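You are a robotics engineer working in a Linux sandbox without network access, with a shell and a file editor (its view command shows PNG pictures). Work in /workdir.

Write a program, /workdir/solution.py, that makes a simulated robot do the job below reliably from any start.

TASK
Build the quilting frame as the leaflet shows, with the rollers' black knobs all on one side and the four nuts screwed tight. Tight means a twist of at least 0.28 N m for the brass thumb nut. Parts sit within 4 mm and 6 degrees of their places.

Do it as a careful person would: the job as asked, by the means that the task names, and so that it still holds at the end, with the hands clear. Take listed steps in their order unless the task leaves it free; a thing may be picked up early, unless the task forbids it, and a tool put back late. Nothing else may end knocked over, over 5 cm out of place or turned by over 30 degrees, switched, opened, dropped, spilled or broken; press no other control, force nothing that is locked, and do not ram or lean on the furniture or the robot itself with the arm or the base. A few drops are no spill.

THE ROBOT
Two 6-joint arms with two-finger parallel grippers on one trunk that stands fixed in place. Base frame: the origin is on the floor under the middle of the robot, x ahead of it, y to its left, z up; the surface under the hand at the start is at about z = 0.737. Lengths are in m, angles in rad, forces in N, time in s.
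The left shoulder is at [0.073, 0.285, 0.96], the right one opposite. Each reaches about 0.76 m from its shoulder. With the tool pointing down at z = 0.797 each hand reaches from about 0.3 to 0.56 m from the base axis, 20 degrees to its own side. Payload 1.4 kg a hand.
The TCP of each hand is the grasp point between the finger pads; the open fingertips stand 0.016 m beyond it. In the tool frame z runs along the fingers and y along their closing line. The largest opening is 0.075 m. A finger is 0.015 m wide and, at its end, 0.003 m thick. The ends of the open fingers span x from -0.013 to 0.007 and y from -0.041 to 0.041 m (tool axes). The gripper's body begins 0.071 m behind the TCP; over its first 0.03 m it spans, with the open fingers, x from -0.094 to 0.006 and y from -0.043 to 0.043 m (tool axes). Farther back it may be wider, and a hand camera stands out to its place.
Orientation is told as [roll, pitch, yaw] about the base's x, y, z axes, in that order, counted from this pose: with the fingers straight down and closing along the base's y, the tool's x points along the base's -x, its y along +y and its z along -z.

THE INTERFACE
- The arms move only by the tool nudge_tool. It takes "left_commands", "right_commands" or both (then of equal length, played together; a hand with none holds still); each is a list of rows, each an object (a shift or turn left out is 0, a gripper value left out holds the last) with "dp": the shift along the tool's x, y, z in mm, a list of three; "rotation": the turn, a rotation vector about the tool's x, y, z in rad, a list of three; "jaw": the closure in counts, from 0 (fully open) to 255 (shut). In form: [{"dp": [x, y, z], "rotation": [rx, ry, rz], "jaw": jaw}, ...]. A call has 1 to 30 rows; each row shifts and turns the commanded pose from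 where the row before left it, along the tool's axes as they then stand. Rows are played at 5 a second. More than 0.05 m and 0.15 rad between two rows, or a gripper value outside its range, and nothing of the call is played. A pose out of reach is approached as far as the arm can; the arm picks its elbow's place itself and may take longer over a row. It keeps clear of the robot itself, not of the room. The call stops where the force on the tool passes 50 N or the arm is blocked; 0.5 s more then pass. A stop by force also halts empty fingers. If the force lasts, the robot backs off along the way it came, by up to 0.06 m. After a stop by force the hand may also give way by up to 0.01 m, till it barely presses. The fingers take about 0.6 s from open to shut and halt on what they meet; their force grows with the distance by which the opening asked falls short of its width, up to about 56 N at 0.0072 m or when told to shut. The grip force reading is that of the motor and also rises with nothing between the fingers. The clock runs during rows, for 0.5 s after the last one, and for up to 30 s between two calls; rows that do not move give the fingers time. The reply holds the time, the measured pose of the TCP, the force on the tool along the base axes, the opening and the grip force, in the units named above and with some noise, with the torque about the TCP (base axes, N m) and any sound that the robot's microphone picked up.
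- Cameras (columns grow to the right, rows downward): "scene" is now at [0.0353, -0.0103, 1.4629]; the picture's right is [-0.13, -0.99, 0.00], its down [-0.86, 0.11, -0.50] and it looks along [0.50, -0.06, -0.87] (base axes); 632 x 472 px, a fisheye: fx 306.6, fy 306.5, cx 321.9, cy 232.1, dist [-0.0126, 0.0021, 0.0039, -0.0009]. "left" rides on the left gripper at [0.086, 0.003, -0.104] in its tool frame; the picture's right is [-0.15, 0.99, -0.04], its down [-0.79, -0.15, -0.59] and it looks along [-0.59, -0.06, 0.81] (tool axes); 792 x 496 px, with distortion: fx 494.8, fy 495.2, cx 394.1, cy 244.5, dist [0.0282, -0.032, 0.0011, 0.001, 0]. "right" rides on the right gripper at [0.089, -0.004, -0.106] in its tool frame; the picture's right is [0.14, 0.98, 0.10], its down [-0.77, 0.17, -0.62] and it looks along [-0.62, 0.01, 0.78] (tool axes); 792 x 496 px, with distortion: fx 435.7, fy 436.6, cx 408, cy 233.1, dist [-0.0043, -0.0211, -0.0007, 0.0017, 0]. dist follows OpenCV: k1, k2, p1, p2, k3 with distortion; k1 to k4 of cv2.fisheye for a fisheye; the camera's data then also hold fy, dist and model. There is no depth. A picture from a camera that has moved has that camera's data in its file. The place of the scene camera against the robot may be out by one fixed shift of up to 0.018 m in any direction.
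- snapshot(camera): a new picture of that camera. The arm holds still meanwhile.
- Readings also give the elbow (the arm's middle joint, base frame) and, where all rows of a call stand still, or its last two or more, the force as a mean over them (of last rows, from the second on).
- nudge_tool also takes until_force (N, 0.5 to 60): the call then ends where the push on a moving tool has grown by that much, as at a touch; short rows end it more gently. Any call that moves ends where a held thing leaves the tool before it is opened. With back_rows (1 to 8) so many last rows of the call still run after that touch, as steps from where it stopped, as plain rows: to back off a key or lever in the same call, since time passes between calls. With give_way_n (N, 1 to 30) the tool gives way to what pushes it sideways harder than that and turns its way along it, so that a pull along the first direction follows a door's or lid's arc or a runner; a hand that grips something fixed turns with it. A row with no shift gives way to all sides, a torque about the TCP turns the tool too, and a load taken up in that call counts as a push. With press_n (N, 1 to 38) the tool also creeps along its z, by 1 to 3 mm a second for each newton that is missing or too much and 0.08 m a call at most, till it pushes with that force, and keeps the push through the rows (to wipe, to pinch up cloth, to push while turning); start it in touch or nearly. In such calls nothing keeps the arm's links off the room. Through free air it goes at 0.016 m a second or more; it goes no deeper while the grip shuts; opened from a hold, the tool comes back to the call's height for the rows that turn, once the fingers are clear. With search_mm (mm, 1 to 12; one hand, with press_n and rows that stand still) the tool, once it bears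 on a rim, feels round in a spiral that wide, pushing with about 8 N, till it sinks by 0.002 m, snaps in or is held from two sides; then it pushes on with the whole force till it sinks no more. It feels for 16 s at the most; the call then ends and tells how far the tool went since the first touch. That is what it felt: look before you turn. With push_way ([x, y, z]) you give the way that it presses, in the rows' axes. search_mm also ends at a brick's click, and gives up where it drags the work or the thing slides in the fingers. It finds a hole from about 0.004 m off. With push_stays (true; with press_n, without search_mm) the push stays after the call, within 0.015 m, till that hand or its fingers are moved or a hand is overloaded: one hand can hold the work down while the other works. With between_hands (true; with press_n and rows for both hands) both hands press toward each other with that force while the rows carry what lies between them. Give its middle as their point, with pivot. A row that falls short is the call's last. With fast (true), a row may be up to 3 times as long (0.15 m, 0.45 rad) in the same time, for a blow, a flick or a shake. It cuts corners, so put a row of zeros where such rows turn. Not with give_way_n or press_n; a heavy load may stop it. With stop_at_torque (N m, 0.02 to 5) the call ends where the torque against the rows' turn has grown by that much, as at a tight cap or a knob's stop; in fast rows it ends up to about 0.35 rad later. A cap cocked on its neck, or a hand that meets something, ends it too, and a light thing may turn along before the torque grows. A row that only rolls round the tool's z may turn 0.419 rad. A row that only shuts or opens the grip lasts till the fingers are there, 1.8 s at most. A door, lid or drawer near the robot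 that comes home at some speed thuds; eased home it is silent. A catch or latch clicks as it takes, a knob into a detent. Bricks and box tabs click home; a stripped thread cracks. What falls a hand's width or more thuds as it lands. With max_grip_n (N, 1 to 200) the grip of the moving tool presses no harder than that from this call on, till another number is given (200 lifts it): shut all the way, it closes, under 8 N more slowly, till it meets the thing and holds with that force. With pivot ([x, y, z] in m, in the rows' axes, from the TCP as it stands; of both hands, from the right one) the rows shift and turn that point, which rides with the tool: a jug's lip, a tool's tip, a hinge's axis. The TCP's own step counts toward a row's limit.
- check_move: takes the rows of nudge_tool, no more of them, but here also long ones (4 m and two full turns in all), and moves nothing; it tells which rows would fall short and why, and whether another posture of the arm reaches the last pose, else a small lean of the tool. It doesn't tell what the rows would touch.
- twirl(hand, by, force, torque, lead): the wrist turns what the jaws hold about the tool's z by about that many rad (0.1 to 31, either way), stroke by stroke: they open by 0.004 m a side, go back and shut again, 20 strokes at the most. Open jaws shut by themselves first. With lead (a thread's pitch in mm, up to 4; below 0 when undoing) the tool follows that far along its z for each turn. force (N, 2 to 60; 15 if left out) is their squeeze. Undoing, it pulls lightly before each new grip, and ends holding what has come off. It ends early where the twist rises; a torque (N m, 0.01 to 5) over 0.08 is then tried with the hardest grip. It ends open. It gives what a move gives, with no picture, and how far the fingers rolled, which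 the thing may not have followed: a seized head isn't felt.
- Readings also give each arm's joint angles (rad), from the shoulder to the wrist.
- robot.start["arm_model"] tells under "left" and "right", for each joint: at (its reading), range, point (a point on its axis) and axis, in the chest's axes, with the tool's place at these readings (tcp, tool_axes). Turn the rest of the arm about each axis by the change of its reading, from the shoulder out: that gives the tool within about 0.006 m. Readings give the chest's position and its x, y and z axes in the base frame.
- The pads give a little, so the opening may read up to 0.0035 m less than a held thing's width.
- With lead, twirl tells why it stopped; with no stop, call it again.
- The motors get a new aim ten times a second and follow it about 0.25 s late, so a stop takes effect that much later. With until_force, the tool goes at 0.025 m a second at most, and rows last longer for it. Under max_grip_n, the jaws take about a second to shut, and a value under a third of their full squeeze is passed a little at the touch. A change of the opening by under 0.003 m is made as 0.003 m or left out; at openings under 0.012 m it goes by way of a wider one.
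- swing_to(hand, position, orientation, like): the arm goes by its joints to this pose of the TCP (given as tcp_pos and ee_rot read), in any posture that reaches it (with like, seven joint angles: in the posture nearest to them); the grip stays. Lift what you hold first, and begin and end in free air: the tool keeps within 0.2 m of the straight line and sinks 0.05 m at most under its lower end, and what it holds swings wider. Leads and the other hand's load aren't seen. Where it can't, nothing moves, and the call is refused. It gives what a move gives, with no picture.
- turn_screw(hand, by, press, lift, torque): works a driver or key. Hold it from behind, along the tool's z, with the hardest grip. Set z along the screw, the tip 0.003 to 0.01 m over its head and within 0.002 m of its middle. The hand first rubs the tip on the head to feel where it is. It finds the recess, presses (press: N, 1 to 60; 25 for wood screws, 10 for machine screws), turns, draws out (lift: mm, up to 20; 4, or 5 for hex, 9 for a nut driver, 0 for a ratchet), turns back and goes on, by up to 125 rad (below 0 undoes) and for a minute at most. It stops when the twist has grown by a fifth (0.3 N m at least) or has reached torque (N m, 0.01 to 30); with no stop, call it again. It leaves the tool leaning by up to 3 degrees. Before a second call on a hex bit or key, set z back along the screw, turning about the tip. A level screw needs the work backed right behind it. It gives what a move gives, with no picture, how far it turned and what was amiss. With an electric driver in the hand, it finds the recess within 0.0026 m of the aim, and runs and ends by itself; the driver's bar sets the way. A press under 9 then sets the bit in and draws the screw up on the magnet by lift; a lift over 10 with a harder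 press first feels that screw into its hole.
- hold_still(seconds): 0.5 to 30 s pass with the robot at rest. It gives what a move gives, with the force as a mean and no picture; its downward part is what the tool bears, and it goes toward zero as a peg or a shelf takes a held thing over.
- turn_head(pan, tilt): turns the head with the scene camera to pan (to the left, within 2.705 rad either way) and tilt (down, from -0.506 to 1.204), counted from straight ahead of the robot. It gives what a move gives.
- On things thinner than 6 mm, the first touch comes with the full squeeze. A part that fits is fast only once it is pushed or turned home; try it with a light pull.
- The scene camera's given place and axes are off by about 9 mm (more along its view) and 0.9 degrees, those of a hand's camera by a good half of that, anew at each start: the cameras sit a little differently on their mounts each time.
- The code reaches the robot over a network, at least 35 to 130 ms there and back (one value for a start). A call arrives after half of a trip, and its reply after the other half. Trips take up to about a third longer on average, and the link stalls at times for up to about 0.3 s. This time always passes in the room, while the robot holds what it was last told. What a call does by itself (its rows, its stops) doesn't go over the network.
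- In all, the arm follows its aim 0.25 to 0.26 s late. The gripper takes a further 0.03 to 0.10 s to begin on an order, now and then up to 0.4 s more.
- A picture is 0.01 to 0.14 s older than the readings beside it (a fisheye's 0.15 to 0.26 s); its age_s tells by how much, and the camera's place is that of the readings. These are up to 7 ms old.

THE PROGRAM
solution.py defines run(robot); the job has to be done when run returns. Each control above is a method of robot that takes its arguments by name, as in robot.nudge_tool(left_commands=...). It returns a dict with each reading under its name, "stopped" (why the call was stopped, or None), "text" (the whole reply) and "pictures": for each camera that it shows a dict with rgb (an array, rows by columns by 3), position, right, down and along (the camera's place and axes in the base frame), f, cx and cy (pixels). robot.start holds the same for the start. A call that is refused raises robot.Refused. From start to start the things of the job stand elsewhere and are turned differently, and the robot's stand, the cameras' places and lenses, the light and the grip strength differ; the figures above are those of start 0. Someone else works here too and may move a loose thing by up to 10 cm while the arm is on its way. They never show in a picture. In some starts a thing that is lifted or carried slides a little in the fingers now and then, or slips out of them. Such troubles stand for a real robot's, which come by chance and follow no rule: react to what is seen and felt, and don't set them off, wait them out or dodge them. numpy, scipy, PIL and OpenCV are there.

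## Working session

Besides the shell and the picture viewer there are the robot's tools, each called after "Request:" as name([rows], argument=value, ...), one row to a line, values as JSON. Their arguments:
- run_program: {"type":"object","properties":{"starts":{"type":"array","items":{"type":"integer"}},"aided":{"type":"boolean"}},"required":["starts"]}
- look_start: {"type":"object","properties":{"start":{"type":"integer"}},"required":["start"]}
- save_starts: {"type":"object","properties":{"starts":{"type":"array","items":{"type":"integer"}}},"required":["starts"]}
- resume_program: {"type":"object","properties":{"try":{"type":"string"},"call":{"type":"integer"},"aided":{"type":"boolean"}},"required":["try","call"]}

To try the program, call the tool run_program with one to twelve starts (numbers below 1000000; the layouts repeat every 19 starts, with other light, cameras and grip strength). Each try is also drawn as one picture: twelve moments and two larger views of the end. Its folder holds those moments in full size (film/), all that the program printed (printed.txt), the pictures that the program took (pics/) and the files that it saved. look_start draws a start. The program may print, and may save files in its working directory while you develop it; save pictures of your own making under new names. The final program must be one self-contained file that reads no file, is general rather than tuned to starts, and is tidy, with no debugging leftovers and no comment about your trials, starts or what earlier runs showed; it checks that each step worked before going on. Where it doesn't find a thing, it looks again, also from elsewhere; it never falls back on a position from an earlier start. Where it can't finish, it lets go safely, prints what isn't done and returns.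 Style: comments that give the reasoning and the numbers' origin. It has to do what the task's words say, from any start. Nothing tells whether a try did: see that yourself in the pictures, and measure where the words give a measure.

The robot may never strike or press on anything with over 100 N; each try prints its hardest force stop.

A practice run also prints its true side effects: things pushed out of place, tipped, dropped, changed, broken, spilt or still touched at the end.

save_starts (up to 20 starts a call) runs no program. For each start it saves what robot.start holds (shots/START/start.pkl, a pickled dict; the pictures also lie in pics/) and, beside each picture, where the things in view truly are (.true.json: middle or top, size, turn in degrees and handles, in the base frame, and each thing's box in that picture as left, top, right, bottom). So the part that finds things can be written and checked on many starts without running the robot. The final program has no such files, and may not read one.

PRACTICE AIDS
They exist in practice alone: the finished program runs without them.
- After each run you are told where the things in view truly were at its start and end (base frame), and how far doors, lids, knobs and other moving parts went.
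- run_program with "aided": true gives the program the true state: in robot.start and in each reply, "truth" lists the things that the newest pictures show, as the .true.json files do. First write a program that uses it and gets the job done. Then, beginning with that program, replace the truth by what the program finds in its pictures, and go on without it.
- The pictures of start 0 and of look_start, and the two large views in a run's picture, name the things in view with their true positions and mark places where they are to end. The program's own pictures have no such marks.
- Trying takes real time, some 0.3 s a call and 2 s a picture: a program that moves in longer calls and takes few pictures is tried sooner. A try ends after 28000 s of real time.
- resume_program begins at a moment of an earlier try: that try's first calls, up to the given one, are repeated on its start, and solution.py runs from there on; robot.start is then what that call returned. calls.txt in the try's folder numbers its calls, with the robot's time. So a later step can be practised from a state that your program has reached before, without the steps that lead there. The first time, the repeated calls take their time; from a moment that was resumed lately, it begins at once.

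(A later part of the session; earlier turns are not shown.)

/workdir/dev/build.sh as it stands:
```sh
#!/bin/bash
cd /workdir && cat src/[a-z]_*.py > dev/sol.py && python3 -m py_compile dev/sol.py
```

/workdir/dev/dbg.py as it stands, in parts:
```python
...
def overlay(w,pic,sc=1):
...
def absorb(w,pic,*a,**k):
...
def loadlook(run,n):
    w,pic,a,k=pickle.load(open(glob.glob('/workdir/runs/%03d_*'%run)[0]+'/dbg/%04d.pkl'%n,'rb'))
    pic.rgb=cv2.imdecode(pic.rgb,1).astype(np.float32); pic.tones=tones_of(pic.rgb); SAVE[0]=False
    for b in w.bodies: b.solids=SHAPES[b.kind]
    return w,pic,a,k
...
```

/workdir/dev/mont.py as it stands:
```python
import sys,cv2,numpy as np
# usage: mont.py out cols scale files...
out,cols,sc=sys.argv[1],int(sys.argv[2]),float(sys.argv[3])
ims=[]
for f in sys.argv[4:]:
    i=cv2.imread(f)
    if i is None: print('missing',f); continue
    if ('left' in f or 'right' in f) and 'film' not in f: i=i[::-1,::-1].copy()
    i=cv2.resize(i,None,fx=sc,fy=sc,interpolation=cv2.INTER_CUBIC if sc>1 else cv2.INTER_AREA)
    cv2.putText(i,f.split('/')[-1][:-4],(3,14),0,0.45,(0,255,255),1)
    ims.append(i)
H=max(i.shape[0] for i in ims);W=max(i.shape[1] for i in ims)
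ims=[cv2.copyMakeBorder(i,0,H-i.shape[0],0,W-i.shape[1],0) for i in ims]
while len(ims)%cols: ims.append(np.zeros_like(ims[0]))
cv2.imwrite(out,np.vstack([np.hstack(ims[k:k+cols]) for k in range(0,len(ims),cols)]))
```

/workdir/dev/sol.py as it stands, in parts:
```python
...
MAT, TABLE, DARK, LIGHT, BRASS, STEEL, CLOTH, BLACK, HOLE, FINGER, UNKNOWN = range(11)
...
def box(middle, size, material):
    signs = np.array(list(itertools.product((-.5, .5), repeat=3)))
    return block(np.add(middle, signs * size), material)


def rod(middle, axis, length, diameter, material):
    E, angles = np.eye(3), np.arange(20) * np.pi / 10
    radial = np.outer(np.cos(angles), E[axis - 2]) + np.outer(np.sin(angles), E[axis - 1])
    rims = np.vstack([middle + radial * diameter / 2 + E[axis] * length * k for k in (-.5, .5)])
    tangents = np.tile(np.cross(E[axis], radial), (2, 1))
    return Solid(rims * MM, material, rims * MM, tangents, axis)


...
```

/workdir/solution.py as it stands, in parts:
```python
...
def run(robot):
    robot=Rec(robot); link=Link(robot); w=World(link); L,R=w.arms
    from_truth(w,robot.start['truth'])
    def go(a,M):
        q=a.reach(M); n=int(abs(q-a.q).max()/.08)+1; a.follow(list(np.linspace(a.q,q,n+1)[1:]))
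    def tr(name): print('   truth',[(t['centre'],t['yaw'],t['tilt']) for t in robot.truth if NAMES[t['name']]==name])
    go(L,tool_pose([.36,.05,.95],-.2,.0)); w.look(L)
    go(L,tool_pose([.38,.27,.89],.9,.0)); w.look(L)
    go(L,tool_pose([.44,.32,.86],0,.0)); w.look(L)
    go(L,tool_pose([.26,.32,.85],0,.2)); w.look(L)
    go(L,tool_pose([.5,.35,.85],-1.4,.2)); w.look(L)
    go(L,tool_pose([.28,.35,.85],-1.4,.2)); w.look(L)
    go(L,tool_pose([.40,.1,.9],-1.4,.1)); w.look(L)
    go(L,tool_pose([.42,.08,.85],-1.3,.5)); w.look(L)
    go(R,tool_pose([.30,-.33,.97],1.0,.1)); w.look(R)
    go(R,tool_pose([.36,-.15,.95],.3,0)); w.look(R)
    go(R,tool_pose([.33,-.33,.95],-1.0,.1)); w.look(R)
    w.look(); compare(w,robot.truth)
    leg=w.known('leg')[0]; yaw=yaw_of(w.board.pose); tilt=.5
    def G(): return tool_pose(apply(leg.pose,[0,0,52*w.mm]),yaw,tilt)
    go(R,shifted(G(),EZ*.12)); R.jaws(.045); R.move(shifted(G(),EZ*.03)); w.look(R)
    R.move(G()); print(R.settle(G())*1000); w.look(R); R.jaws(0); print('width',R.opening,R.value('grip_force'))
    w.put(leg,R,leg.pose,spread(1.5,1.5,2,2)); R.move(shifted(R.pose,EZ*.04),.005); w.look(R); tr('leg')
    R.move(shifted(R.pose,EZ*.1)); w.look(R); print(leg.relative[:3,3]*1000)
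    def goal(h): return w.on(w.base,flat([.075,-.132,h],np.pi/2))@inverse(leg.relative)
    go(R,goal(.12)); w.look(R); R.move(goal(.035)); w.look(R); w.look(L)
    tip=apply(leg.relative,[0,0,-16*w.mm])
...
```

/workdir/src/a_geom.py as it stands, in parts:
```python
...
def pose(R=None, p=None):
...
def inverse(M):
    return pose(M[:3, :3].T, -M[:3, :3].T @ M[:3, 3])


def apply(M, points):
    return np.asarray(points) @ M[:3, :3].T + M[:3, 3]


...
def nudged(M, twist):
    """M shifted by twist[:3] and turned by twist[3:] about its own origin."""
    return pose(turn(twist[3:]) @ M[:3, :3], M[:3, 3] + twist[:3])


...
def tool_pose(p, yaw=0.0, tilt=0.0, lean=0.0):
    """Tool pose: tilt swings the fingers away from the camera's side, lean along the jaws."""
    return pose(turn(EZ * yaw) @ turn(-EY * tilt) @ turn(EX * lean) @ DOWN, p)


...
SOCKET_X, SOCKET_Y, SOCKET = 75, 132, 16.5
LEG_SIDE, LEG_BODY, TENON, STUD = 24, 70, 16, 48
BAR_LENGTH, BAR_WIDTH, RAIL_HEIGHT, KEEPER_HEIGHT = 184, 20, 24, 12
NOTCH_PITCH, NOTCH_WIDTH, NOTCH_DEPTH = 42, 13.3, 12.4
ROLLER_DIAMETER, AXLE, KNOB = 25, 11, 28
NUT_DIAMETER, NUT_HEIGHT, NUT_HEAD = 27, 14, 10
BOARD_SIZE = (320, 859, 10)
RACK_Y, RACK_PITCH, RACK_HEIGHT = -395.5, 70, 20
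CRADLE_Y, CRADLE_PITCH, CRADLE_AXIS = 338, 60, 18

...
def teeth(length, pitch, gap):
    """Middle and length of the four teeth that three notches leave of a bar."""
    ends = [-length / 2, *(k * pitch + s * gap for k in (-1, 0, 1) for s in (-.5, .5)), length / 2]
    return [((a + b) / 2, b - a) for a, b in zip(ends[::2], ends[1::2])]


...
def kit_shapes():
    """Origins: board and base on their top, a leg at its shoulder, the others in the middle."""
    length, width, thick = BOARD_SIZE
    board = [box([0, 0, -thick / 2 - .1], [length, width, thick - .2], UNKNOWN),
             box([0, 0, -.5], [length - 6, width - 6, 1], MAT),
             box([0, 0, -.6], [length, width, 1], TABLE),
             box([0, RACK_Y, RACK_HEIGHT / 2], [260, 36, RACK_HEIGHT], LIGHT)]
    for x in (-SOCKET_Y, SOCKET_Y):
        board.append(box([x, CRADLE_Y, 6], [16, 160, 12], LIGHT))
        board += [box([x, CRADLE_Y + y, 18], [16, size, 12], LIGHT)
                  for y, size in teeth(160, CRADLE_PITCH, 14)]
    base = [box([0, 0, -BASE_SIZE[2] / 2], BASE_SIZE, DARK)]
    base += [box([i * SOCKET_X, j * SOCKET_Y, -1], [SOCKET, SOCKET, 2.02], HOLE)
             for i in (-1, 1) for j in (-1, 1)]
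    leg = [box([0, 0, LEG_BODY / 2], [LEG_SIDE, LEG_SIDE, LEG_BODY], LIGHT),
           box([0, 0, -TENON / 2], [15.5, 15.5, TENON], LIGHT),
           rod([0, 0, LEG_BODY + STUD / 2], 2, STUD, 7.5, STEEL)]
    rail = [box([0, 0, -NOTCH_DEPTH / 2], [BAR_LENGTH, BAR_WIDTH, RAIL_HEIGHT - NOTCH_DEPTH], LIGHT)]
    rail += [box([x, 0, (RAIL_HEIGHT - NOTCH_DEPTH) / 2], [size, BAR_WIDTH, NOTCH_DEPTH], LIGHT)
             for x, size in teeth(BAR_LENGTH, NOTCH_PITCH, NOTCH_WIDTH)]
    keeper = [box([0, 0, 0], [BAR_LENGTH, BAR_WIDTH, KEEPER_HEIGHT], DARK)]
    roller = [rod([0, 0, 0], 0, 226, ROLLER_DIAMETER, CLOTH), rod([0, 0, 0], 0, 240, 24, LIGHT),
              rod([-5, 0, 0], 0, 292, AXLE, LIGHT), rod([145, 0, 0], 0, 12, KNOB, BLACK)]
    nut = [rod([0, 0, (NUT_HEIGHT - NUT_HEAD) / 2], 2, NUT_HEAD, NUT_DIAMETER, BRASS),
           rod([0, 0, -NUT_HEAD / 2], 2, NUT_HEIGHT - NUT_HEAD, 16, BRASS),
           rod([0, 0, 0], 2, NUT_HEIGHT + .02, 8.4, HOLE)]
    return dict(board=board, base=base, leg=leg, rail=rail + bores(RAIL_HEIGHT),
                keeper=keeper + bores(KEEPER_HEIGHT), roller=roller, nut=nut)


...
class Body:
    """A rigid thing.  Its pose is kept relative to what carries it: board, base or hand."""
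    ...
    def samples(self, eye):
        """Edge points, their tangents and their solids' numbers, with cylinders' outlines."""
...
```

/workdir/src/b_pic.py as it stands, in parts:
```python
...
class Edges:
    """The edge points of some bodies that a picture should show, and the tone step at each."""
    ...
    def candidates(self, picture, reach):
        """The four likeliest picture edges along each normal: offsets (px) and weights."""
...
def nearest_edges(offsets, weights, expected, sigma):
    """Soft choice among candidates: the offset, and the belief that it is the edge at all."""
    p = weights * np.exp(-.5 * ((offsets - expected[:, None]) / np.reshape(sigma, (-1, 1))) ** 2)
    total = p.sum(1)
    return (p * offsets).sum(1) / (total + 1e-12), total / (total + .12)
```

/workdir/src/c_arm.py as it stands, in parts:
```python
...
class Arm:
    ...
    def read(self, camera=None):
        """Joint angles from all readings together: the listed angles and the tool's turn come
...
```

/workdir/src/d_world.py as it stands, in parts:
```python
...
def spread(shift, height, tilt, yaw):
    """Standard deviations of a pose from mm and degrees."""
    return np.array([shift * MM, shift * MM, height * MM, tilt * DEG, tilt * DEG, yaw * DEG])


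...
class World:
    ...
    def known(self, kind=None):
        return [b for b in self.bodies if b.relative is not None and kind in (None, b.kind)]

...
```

View /workdir/pics/a.png

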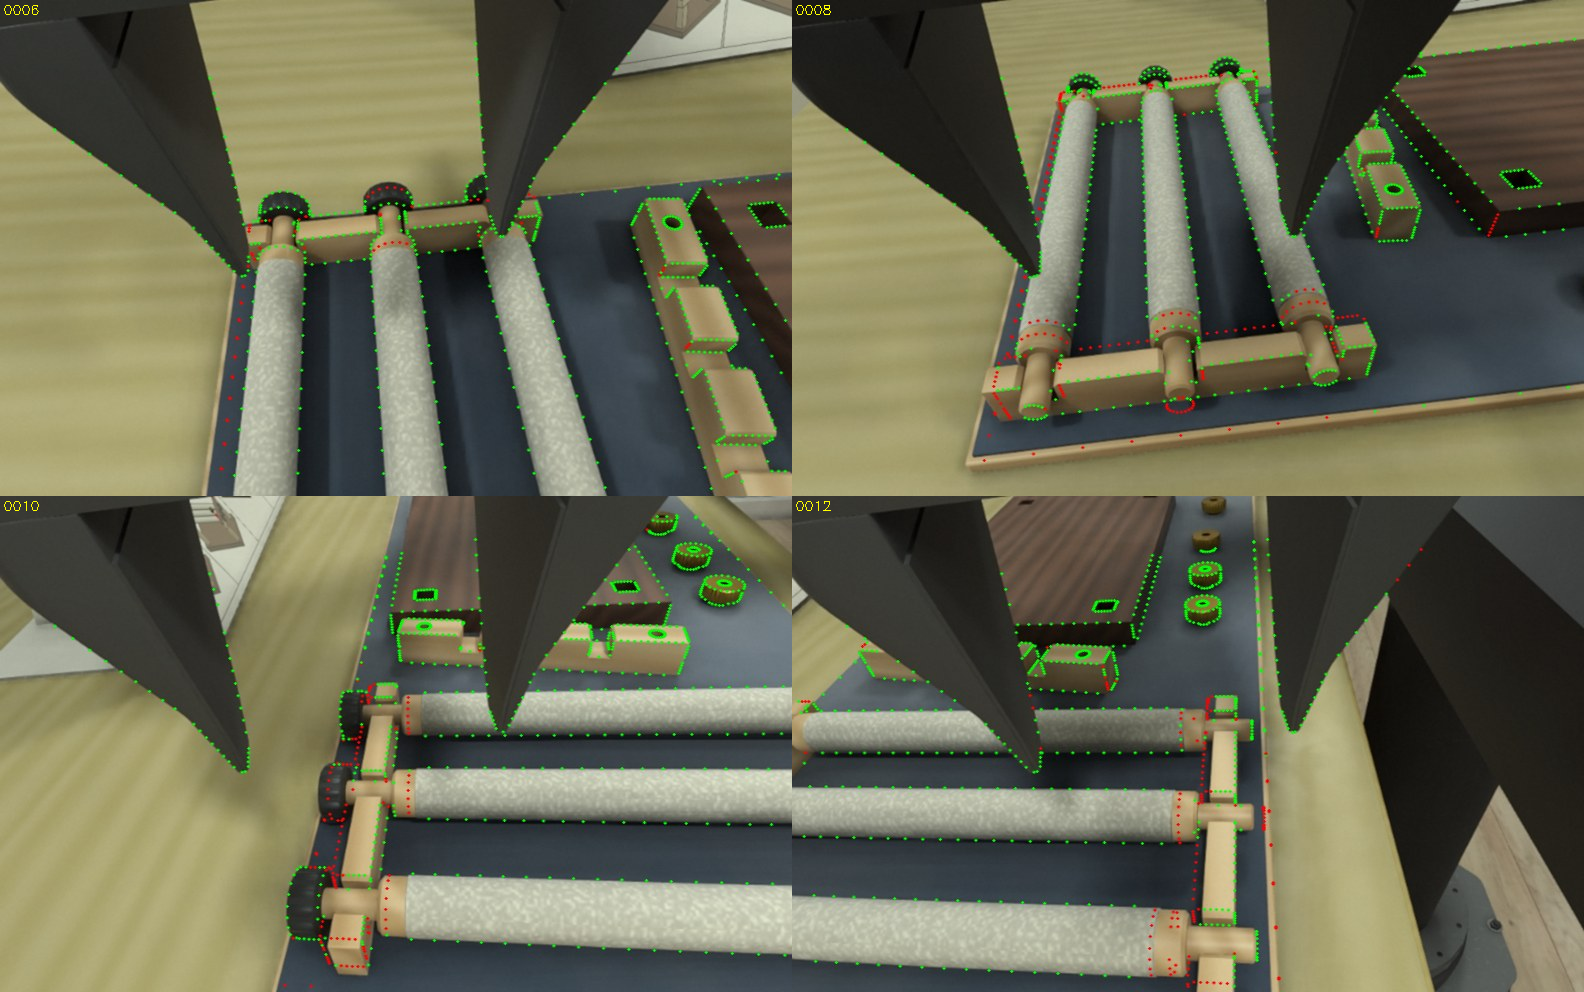

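```bash
cd /workdir; cat > dev/dims.py <<'E'
import sys; sys.path.insert(0,'/workdir/dev')
from dbg import *
from scipy.optimize import least_squares
np.set_printoptions(precision=2)
D=dict(bl=320,bw=865,rim=3,by=3,rack_y=-395.5,rack_l=260,rack_w=36,rack_h=20,rack_x=0,cx=132,cx0=0,cw=12,cy=338,cl=166,ch=24,cn=12,cg=15,cp=60,
 cloth=216,cd=25,body=240,bd=24,c0=-3,ax=12,a0=-151,k0=139,k1=151,kd=28,nd=27,nh=14,nhead=10,hub=16,nhole=8.4,ls=24,lb=70,stud=48,sd=7.5,
 rl=184,rw=20,rh=24,nw=13.3,ndp=12.4,np_=42,kh=12,hole=9,sock=16.5,baseh=20)
def shapes(d):
    d=type('o',(),d)
    board=[box([0,d.by,-5.1],[d.bl,d.bw,9.8],UNKNOWN),box([0,d.by,-.5],[d.bl-2*d.rim,d.bw-2*d.rim,1],MAT),box([0,d.by,-.6],[d.bl,d.bw,1],TABLE),
           box([d.rack_x,d.rack_y,d.rack_h/2],[d.rack_l,d.rack_w,d.rack_h],LIGHT)]
    for x in (-d.cx+d.cx0,d.cx+d.cx0):
        board.append(box([x,d.cy,d.cn/2],[d.cw,d.cl,d.cn],LIGHT))
        board+=[box([x,d.cy+y,(d.ch+d.cn)/2],[d.cw,s,d.ch-d.cn],LIGHT) for y,s in teeth(d.cl,d.cp,d.cg)]
    base=[box([0,0,-d.baseh/2],[200,316,d.baseh],DARK)]+[box([i*75,j*132,-1],[d.sock,d.sock,2.02],HOLE) for i in(-1,1) for j in (-1,1)]
    leg=[box([0,0,d.lb/2],[d.ls,d.ls,d.lb],LIGHT),box([0,0,-8],[15.5,15.5,16],LIGHT),rod([0,0,d.lb+d.stud/2],2,d.stud,d.sd,STEEL)]
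    bo=lambda h:[rod([x,0,0],2,h+.02,d.hole,HOLE) for x in(-75,75)]
    rail=[box([0,0,-d.ndp/2],[d.rl,d.rw,d.rh-d.ndp],LIGHT)]+[box([x,0,(d.rh-d.ndp)/2],[s,d.rw,d.ndp],LIGHT) for x,s in teeth(d.rl,d.np_,d.nw)]+bo(d.rh)
    keeper=[box([0,0,0],[d.rl,d.rw,d.kh],DARK)]+bo(d.kh)
    roller=[rod([d.c0,0,0],0,d.cloth,d.cd,CLOTH),rod([d.c0,0,0],0,d.body,d.bd,LIGHT),rod([(d.a0+d.k0+1)/2,0,0],0,d.k0+1-d.a0,d.ax,LIGHT),rod([(d.k0+d.k1)/2,0,0],0,d.k1-d.k0,d.kd,BLACK)]
    nut=[rod([0,0,(d.nh-d.nhead)/2],2,d.nhead,d.nd,BRASS),rod([0,0,-d.nhead/2],2,d.nh-d.nhead,d.hub,BRASS),rod([0,0,0],2,d.nh+.02,d.nhole,HOLE)]
    return dict(board=board,base=base,leg=leg,rail=rail,keeper=keeper,roller=roller,nut=nut)
def table(d):
    S=shapes(d); return {k:np.array([np.r_[s.middle,s.half] for s in v]) for k,v in S.items()}
def main(run,looks,last,D=D,fixed=('k1',)):
    w,_,_,_=loadlook(run,last); pics=[]
    for n in looks:
        w1,p,a,k=loadlook(run,n); w1.absorb(p,*a,**k); p.pose=w.board.pose@inverse(w1.board.pose)@p.pose
        f=Body('fingers',solids=p.arm.fingers.solids); f.pose=w.board.pose@inverse(w1.board.pose)@p.hand; p.f=f; pics.append(p)
    B=w.known(); keys=list(D); D0=dict(D)
    for it,sig in enumerate([5,4,3,2.5,2,1.5,1.2,1.2]):
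        S=shapes(D); T=table(D); dT=[]
        for k in keys:
            t=table({**D,k:D[k]+.001}); dT.append({a:(t[a]-T[a])/.001 for a in T})
        for b in B: b.solids=S[b.kind]
        N=len(keys)+6*len(B)+6*len(pics); H=np.zeros((N,N)); g=np.zeros(N); tot=[]
        for ip,p in enumerate(pics):
            scn=B+[p.f]; E=Edges(p,scn,B); o,wt=E.candidates(p,int(2.5*sig)+1); f,bel=nearest_edges(o,wt,0*o[:,0],sig); tot.append(bel.mean())
            G=np.einsum('ni,nij->nj',E.normals,E.slope); A=np.zeros((len(f),N))
            for ib,b in enumerate(B):
                k=np.flatnonzero(E.body==ib)
                if not len(k): continue
                P,_,own=b.samples(p.pose[:3,3]); idx=np.array([own[np.argmin(((P-x)**2).sum(1))] for x in E.points[k]])
                loc=apply(inverse(b.pose),E.points[k])/b.scale; t=T[b.kind][idx]; u=(loc-t[:,:3])/t[:,3:]
                for j in range(len(keys)):
                    dt=dT[j][b.kind][idx]; A[k,j]=(((dt[:,:3]+u*dt[:,3:])*b.scale)@b.pose[:3,:3].T*G[k]).sum(1)
                c=len(keys)+6*ib; A[k,c:c+3]=G[k]; A[k,c+3:c+6]=np.cross(E.points[k]-b.pose[:3,3],G[k])
            c=len(keys)+6*len(B)+6*ip; A[:,c:c+3]=-G; A[:,c+3:c+6]=-np.cross(E.points-p.pose[:3,3],G)
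            W=bel/max(sig,1.5)**2; H+=A.T@(A*W[:,None]); g+=A.T@(W*f)
        pr=[(1e-3 if k in fixed else 4) for k in keys]
        for b in B: pr+=list(spread(1e-3,1e-3,1e-3,1e-3) if b.kind=='board' else spread(3,1,.01,1 if b.kind!='nut' else 1e-3))
        pr+=list(spread(3,3,.5,.5))*len(pics); pr=np.array(pr)
        g[:len(keys)]-=np.array([D[k]-D0[k] for k in keys])/pr[:len(keys)]**2
        C=np.linalg.inv(H+np.diag(1/pr**2)); x=C@g
        for j,k in enumerate(keys): D[k]+=x[j]
        for ib,b in enumerate(B): b.pose=nudged(b.pose,x[len(keys)+6*ib:][:6])
        for ip,p in enumerate(pics): 
            q=nudged(p.pose,x[len(keys)+6*len(B)+6*ip:][:6]); p.f.pose=q@inverse(p.pose)@p.f.pose; p.pose=q
        print(sig,np.array(tot))
    print(' '.join('%s=%.1f(%.1f)'%(k,D[k],np.sqrt(C[j,j])) for j,k in enumerate(keys)))
    for b in B: print(b.kind,(inverse(w.board.pose)@b.pose)[:3,3]/w.mm)
    return w,pics
if __name__=='__main__':
    w,pics=main(8,[2,4,6,8,10,12,14,16,18,20,22],23)
    for i,p in enumerate(pics):
        w.scenery=lambda pic:w.known()+[pic.f]; p.hand=None; cv2.imwrite('/tmp/o%d.jpg'%i,overlay(w,p))
E
python3 dev/dims.py | grep -v look; python3 dev/mont.py pics/a.png 2 1 /tmp/o{3,4,8,10}.jpg
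```

```text
5 [0.89 0.87 0.88 0.86 0.87 0.86 0.89 0.89 0.88 0.79 0.88]
4 [0.89 0.87 0.89 0.88 0.88 0.88 0.89 0.88 0.88 0.78 0.87]
3 [0.89 0.87 0.88 0.87 0.87 0.88 0.88 0.87 0.87 0.76 0.86]
2.5 [0.88 0.87 0.88 0.86 0.87 0.87 0.88 0.87 0.87 0.75 0.85]
2 [0.88 0.86 0.87 0.86 0.86 0.87 0.88 0.86 0.86 0.74 0.84]
1.5 [0.87 0.86 0.87 0.84 0.85 0.86 0.88 0.86 0.86 0.73 0.82]
1.2 [0.86 0.85 0.86 0.83 0.83 0.85 0.87 0.85 0.85 0.71 0.81]
1.2 [0.86 0.84 0.86 0.83 0.83 0.85 0.87 0.85 0.85 0.71 0.81]
bl=320.9(2.2) bw=861.4(2.2) rim=3.5(1.1) by=2.6(0.6) rack_y=-392.7(0.7) rack_l=259.9(0.8) rack_w=35.7(0.3) rack_h=20.0(0.4) rack_x=0.1(0.4) cx=132.1(0.1) cx0=-4.7(0.1) cw=12.1(0.1) cy=337.9(0.6) cl=164.2(0.2) ch=23.7(0.2) cn=16.1(0.4) cg=12.8(0.2) cp=59.8(0.1) cloth=219.7(0.3) cd=24.1(0.1) body=241.5(0.3) bd=22.4(0.2) c0=-4.4(0.2) ax=11.6(0.2) a0=-150.3(0.3) k0=139.0(0.2) k1=151.0(0.0) kd=27.9(0.2) nd=27.0(0.1) nh=12.6(0.7) nhead=9.3(0.2) hub=15.2(3.2) nhole=8.3(0.1) ls=23.5(0.1) lb=69.4(0.4) stud=47.2(0.2) sd=7.5(0.1) rl=183.9(0.2) rw=20.0(0.1) rh=23.4(0.2) nw=13.3(0.1) ndp=12.5(0.2) np_=42.0(0.1) kh=11.8(0.2) hole=9.1(0.1) sock=16.4(0.1) baseh=19.6(0.2)
board [0. 0. 0.]
base [35.19  2.73 19.89]
leg [-105.08 -392.74   20.38]
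leg [ -35.09 -392.8    20.34]
leg [  34.86 -392.68   20.76]
leg [ 105.14 -392.73   20.45]
rail [ 33.82 199.67  12.08]
rail [ 123.52 -465.64    1.86]
roller [ -0.46 399.14  17.8 ]
roller [ -0.41 339.01  17.74]
roller [ -0.47 278.88  17.81]
keeper [  44.64 -311.07    6.04]
keeper [-148.95 -291.      5.93]
nut [-114.26  124.78    7.57]
nut [-112.72   62.37    7.74]
nut [-109.78  -17.08    7.53]
nut [-112.89 -119.98    7.63]
```

View /workdir/pics/a.png

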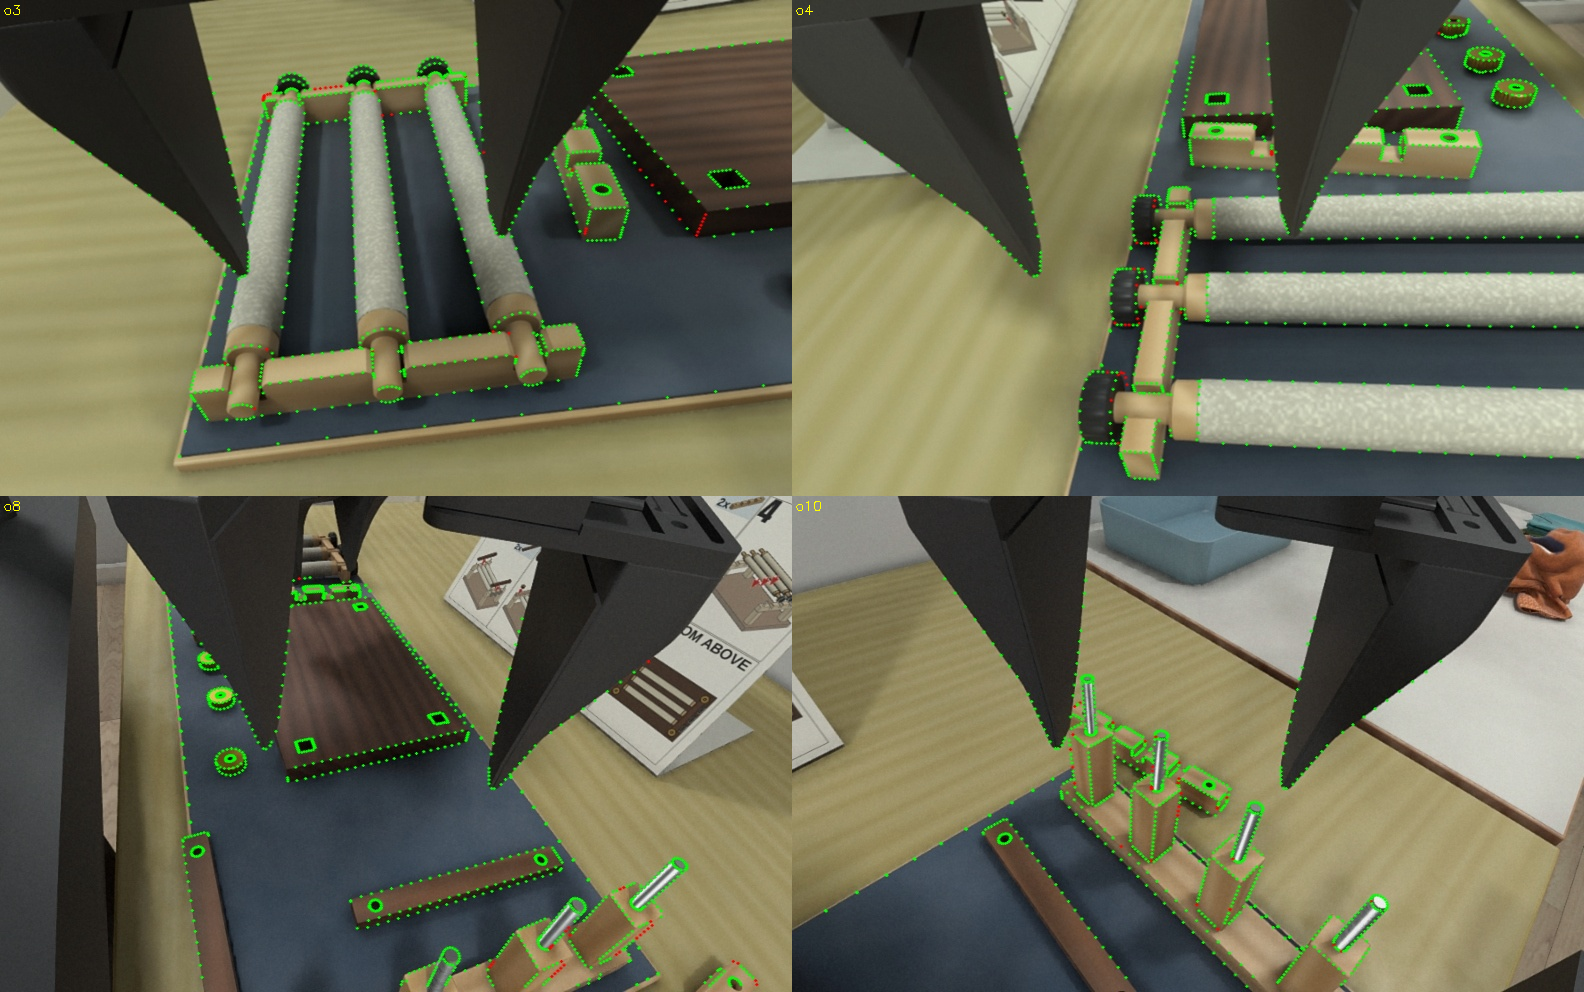

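```bash
cd /workdir; python3 - <<'E'
import re
s=open('src/a_geom.py').read()
s=s.replace("ROLLER_DIAMETER, AXLE, KNOB = 25, 11, 28","ROLLER_BODY, ROLLER_DIAMETER, AXLE, KNOB = 242, 24.1, 11.8, 28")
s=s.replace("BOARD_SIZE = (320, 859, 10)","BOARD_SIZE = (320, 860, 10)")
s=s.replace("CRADLE_Y, CRADLE_PITCH, CRADLE_AXIS = 338, 60, 18","CRADLE_X, CRADLE_Y, CRADLE_PITCH, CRADLE_AXIS = -4.7, 335.5, 60, 18")
s=s.replace("""    for x in (-SOCKET_Y, SOCKET_Y):
        board.append(box([x, CRADLE_Y, 6], [16, 160, 12], LIGHT))
        board += [box([x, CRADLE_Y + y, 18], [16, size, 12], LIGHT)
                  for y, size in teeth(160, CRADLE_PITCH, 14)]""","""    for x in (CRADLE_X - SOCKET_Y, CRADLE_X + SOCKET_Y):
        board.append(box([x, CRADLE_Y, 6], [12, 164, 12], LIGHT))
        board += [box([x, CRADLE_Y + y, 18], [12, size, 12], LIGHT)
                  for y, size in teeth(164, CRADLE_PITCH, 13)]""")
s=s.replace("""    roller = [rod([0, 0, 0], 0, 226, ROLLER_DIAMETER, CLOTH), rod([0, 0, 0], 0, 240, 24, LIGHT),
              rod([-5, 0, 0], 0, 292, AXLE, LIGHT), rod([145, 0, 0], 0, 12, KNOB, BLACK)]""","""    roller = [rod([0, 0, 0], 0, 220, ROLLER_DIAMETER, CLOTH), rod([0, 0, 0], 0, ROLLER_BODY, 22.5, LIGHT),
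              rod([-1, 0, 0], 0, 290, AXLE, LIGHT), rod([149.5, 0, 0], 0, 12, KNOB, BLACK)]""")
s=s.replace("LEG_SIDE, LEG_BODY, TENON, STUD = 24, 70, 16, 48","LEG_SIDE, LEG_BODY, TENON, STUD = 23.7, 70, 16, 47.5")
s=s.replace("NUT_DIAMETER, NUT_HEIGHT, NUT_HEAD = 27, 14, 10","NUT_DIAMETER, NUT_HEIGHT, NUT_HEAD = 27, 14, 9.5")
open('src/a_geom.py','w').write(s)
s=open('solution.py').read()
a=s.index("    go(L,tool_pose([.38,.27"); b=s.index("    go(L,tool_pose([.42,.08")
s=s[:a]+s[b:]
s=s.replace("leg=w.known('leg')[0]","leg=w.known('leg')[3]")
open('solution.py','w').write(s)
E
dev/build.sh
```

```text
(no output)
```

Request:
run_program(starts=[0], aided=true)

```text
start 0: the program ran to its end; ended at 76 s after 62 calls; force stops 0; side effects: the hand isn't clear of frame leg4; picture: runs/009_start0/film.png
truly, at the start (base frame, m): frame leg middle [0.249, -0.373, 0.814], turned 86.0 degrees; frame leg middle [0.315, -0.377, 0.814], turned 86.0 degrees; frame leg middle [0.382, -0.381, 0.814], turned 86.0 degrees; frame leg middle [0.448, -0.385, 0.814], turned 86.0 degrees; notched rail middle [0.416, 0.18, 0.758], turned 169.0 degrees; notched rail middle [0.461, -0.455, 0.748], turned 6.0 degrees; quilt roller middle [0.396, 0.37, 0.763], turned -4.0 degrees; quilt roller middle [0.392, 0.314, 0.763], turned -4.0 degrees; quilt roller middle [0.388, 0.257, 0.763], turned -4.0 degrees; keeper bar middle [0.396, -0.304, 0.752], turned 173.0 degrees; keeper bar middle [0.214, -0.274, 0.752], turned 89.0 degrees; brass thumb nut middle [0.271, 0.118, 0.753], turned -53.0 degrees; brass thumb nut middle [0.269, 0.058, 0.753], turned 61.0 degrees; brass thumb nut middle [0.267, -0.017, 0.753], turned 53.0 degrees; brass thumb nut middle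 [0.258, -0.114, 0.753], turned -17.0 degrees; project board middle [0.372, -0.005, 0.753], turned -94.0 degrees
truly, at the end (base frame, m): frame leg middle [0.249, -0.373, 0.814], turned 86.0 degrees; frame leg middle [0.316, -0.377, 0.814], turned 86.0 degrees; frame leg middle [0.382, -0.381, 0.814], turned 86.0 degrees; frame leg middle [0.47, -0.136, 0.814], turned 87.0 degrees; notched rail middle [0.416, 0.18, 0.758], turned 169.0 degrees; notched rail middle [0.461, -0.455, 0.748], turned 6.0 degrees; quilt roller middle [0.396, 0.37, 0.763], turned -4.0 degrees; quilt roller middle [0.392, 0.314, 0.763], turned -4.0 degrees; quilt roller middle [0.389, 0.257, 0.763], turned -4.0 degrees; keeper bar middle [0.396, -0.304, 0.752], turned 173.0 degrees; keeper bar middle [0.214, -0.274, 0.752], turned 89.0 degrees; brass thumb nut middle [0.271, 0.118, 0.753], turned -53.0 degrees; brass thumb nut middle [0.269, 0.058, 0.753], turned 61.0 degrees; brass thumb nut middle [0.267, -0.017, 0.753], turned 53.0 degrees; brass thumb nut middle [0.258, -0.114, 0.753], turned -17.0 degrees; frame base middle [0.406, -0.007, 0.756], turned -93.0 degrees
ht cam 0.3mm 0.04deg s=0.9502 f=0.80 (0.2s)  leg5:0.70/79
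  look #33 right cam 2.7mm 0.20deg s=0.9493 f=0.80 (0.1s)  leg5:0.70/62
  look #34 left cam 0.7mm 0.13deg s=0.9496 f=0.87 (0.2s)  leg5:0.21/29
[ 3.  -0.6  0.8 -0.7 -7.2  0.5]
  look #43 right cam 0.5mm 0.02deg s=0.9496 f=0.80 (0.1s)  leg5:0.75/55
  look #44 left cam 0.3mm 0.07deg s=0.9494 f=0.87 (0.2s)  leg5:0.58/23
[  2.3  -0.3   1.1  -0.5 -11.4  -0.6]
   truth [([0.249, -0.373, 0.814], 86.0, 0), ([0.316, -0.377, 0.814], 86.0, 0), ([0.382, -0.381, 0.814], 86.0, 0), ([0.464, -0.136, 0.827], 86.0, 5)]
   truth [([0.405, -0.007, 0.756], -94.0, 0)]
CK 51
hover 63.7 [-2.3  0.3 17.9  0.5 11.4  0.6] [-2.3 -0.6  0.9]
   #52 nudge_tool: stopped in row 3 (right hand): it sank and bears again, or is held from two sides; the commanded pose is now the measured one the right tool went since the first touch: [0.0004, 0.0006, -0.0072]|stopped in row 3 (right hand): it sank and bears again, or is held from two sides; the commanded pose is now the measured one
search 69.0 [-1.4  0.1 10.7 -1.   7.5  5.9] [-1.1 -0.3  2.6]
  look #53 right cam 1.1mm 0.27deg s=0.9493 f=0.79 (0.1s)  leg5:0.73/48
   truth [([0.249, -0.373, 0.814], 86.0, 0), ([0.316, -0.377, 0.814], 86.0, 0), ([0.382, -0.381, 0.814], 86.0, 0), ([0.465, -0.136, 0.82], 87.0, 5)]
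   truth [([0.406, -0.007, 0.756], -93.0, 0)]
anchor 70.0 [-1.3  0.1 10.6 -1.3  7.   6.3] [-0.5  0.1  0.3]
  look #55 left cam 0.5mm 0.10deg s=0.9496 f=0.87 (0.2s)  leg5:0.83/11[0.1 1.  1.7][-0.3 -2.2 -0.5]
press 72.4 [  6.9   2.1  -0.3  -5.6 -49.3  18.9] [-6.1 -1.6 19.7]
  look #57 right cam 1.5mm 0.45deg s=0.9495 f=0.81 (0.4s)  bas1:0.53/34 leg5:0.72/48[ 0.5 -1.1  0.9][ 0.2 -0.3  0. ]
   truth [([0.249, -0.373, 0.814], 86.0, 0), ([0.316, -0.377, 0.814], 86.0, 0), ([0.382, -0.381, 0.814], 86.0, 0), ([0.47, -0.135, 0.814], 87.0, 1)]
   truth [([0.406, -0.007, 0.756], -93.0, 0)]
anchor 73.7 [  7.6   0.5  -0.7 -11.6 -57.1  18.1] [0.4 0.6 3.8]
  look #61 right cam 0.3mm 0.03deg s=0.9495 f=0.81 (0.3s)  bas1:0.24/30 leg5:0.77/66[-2.8 -0.3  0. ][ 0.5  2.6 -1. ]
  look #62 left cam 0.4mm 0.06deg s=0.9497 f=0.87 (0.2s)  leg5:0.78/21[-2.6 -0.4  1.1][0.  0.5 0.4]
   truth [([0.249, -0.373, 0.814], 86.0, 0), ([0.316, -0.377, 0.814], 86.0, 0), ([0.382, -0.381, 0.814], 86.0, 0), ([0.47, -0.136, 0.814], 87.0, 0)]
   truth [([0.406, -0.007, 0.756], -93.0, 0)]
[[   -7.1 -1000.     -2.8    76.8]
 [ 1000.     -7.1    -1.4  -131.5]
 [    1.4    -2.8  1000.      0.5]
 [    0.      0.      0.   1000. ]]
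```

```bash
cd /workdir; head -22 runs/009_start0/printed.txt | cut -c1-300; ls runs/009_start0/dbg/*.jpg | xargs -n1 basename | tr '\n' ' '; python3 dev/mont.py pics/a.png 3 .66 runs/009_start0/dbg/00{25,28,30,33,43,44,53,57,61}.jpg
```

```text
  look #2 left cam 5.1mm 1.88deg s=0.9500 f=0.86 (0.2s)  rai6:0.85/161[ 0.6 -1.5 -0. ][-0. -0. -0.] rol10:0.84/57[-2.3 -0.4 -0.1][0.  0.  0.1] kee11:0.86/48[-2.3 -1.4 -0. ][ 0.   0.  -0.3]
  look #4 left cam 3.2mm 0.60deg s=0.9528 f=0.86 (0.2s)  leg2:0.87/12[-1.9 -0.1  0.1][-0. -0.  0.] leg4:0.88/11[-2.2 -0.2  0. ][-0.   0.   0.1] leg5:0.88/25[-2.  -0.5  0.1][-0.  -0.   0.1] rai7:0.87/26[-2.4 -0.8 -0. ][-0. -0. -0.] kee12:0.88/81[-1.5  0.1  0. ][ 0.  -0.  -0.4]
  look #6 right cam 10.8mm 2.34deg s=0.9502 f=0.81 (0.6s)  leg3:0.83/41[-1.7 -1.5 -0.1][-0.  0. -0.] leg4:0.73/81[-0.1 -1.7 -0.1][-0. -0.  0.] leg5:0.76/89[ 0.2 -2.1 -0.1][-0.   0.  -0.2] rai7:0.75/23[ 0.  -1.6 -0.1][ 0.   0.  -0.7]
  look #8 right cam 3.7mm 0.11deg s=0.9515 f=0.84 (0.2s)  nut14:0.45/21 nut15:0.61/53
  look #10 right cam 2.0mm 0.90deg s=0.9509 f=0.88 (0.1s) 
  look #11 scene cam 25.4mm 1.46deg s=0.9485 f=0.00 (1.5s)  leg2:0.63/80 leg4:0.53/11 rai6:0.63/108 rol9:0.61/37 nut13:0.36/48 nut14:0.38/48 nut15:0.42/49 nut16:0.36/48
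  vs truth leg[-3.8  0.4 -1.8] leg[-3.5 -0.6 -2. ] leg[-4.2 -1.1 -1.8] leg[-3.8 -1.8 -1.9] rai[-0.6 -1.6 -1.3] rai[-4.6 -1.8 -1.3] rol[-1.1 -0.4 -1.2] rol[-1.6 -0.8 -1.2] rol[-3.4 -0.5 -1.3] kee[-3.9 -1.4 -1.5] kee[-3.5  0.5 -1.4] nut[-1.1 -0.1 -1.2] nut[-1.   0.4 -1.2] nut[-1.5  0.  -1.3] nut[-2.3 
  look #15 right cam 1.6mm 0.19deg s=0.9482 f=0.87 (0.4s)  leg5:0.64/30
[  2.    0.5  -9.4  -3.2 -19.6  -2. ]
  look #24 right cam 2.3mm 0.27deg s=0.9483 f=0.87 (0.1s) 
width 0.0221 56.4
  look #27 right cam 1.0mm 0.22deg s=0.9489 f=0.87 (0.3s)  leg5:0.66/46[-2.7 -0.6 -2.6][-0.8  3.6 -0. ]
   truth [([0.249, -0.373, 0.814], 86.0, 0), ([0.315, -0.377, 0.814], 86.0, 0), ([0.382, -0.381, 0.814], 86.0, 0), ([0.444, -0.385, 0.846], 86.0, 1)]
  look #29 right cam 0.7mm 0.07deg s=0.9504 f=0.79 (0.2s)  leg5:0.67/78[ 2.   0.  -0.8][0.1 1.7 0.1]
[24.5  0.6 50.6]
  look #31 right cam 0.3mm 0.04deg s=0.9502 f=0.80 (0.2s)  leg5:0.70/79
  look #33 right cam 2.7mm 0.20deg s=0.9493 f=0.80 (0.1s)  leg5:0.70/62
  look #34 left cam 0.7mm 0.13deg s=0.9496 f=0.87 (0.2s)  leg5:0.21/29
[ 3.  -0.6  0.8 -0.7 -7.2  0.5]
  look #43 right cam 0.5mm 0.02deg s=0.9496 f=0.80 (0.1s)  leg5:0.75/55
  look #44 left cam 0.3mm 0.07deg s=0.9494 f=0.87 (0.2s)  leg5:0.58/23
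[  2.3  -0.3   1.1  -0.5 -11.4  -0.6]
0002.jpg 0004.jpg 0006.jpg 0008.jpg 0010.jpg 0011.jpg 0015.jpg 0024.jpg 0027.jpg 0029.jpg 0031.jpg 0033.jpg 0034.jpg 0043.jpg 0044.jpg 0053.jpg 0055.jpg 0057.jpg 0061.jpg 0062.jpg missing runs/009_start0/dbg/0025.jpg
missing runs/009_start0/dbg/0028.jpg
missing runs/009_start0/dbg/0030.jpg[ WARN:0@0.007] global loadsave.cpp:275 findDecoder imread_('runs/009_start0/dbg/0025.jpg'): can't open/read file: check file path/integrity
[ WARN:0@0.007] global loadsave.cpp:275 findDecoder imread_('runs/009_start0/dbg/0028.jpg'): can't open/read file: check file path/integrity
[ WARN:0@0.007] global loadsave.cpp:275 findDecoder imread_('runs/009_start0/dbg/0030.jpg'): can't open/read file: check file path/integrity
```

View /workdir/pics/a.png

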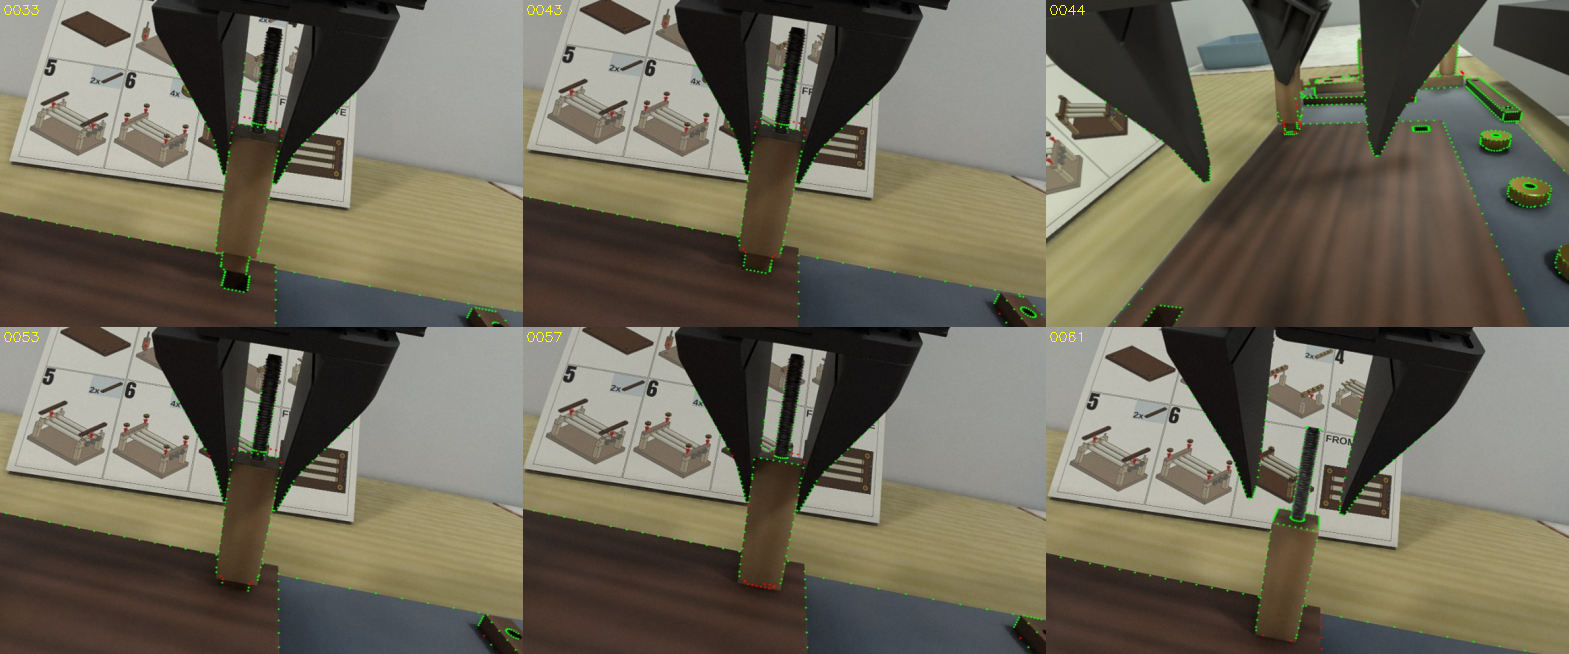

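```bash
cd /workdir; cat > /tmp/t.py <<'E'
import sys; sys.path.insert(0,'/workdir/dev')
from dbg import *
ims=[]
for n in (24,27,29):
    w,p,a,k=loadlook(9,n); w.absorb(p,*a,**k); im=overlay(w,p,2.5); ims.append(im[0:1100,720:1200])
    if n==29:
        ims.append(cv2.resize(np.clip(p.rgb[::-1,::-1,::-1]*1.6,0,255).astype(np.uint8),None,fx=2.5,fy=2.5,interpolation=cv2.INTER_CUBIC)[0:1100,720:1200])
cv2.imwrite('pics/a.png',np.hstack(ims))
E
python3 /tmp/t.py
```

```text
  look #0 right cam 2.3mm 0.27deg s=0.9483 f=0.87 (0.1s)  leg5:0.65/20
  look #0 right cam 1.0mm 0.22deg s=0.9490 f=0.87 (0.3s)  leg5:0.65/48[-3.1 -0.6 -3. ][-0.6  2.5  0.3]
  look #0 right cam 0.7mm 0.07deg s=0.9504 f=0.79 (0.2s)  leg5:0.67/78[ 2.   0.  -0.8][0.1 1.7 0.1]
```

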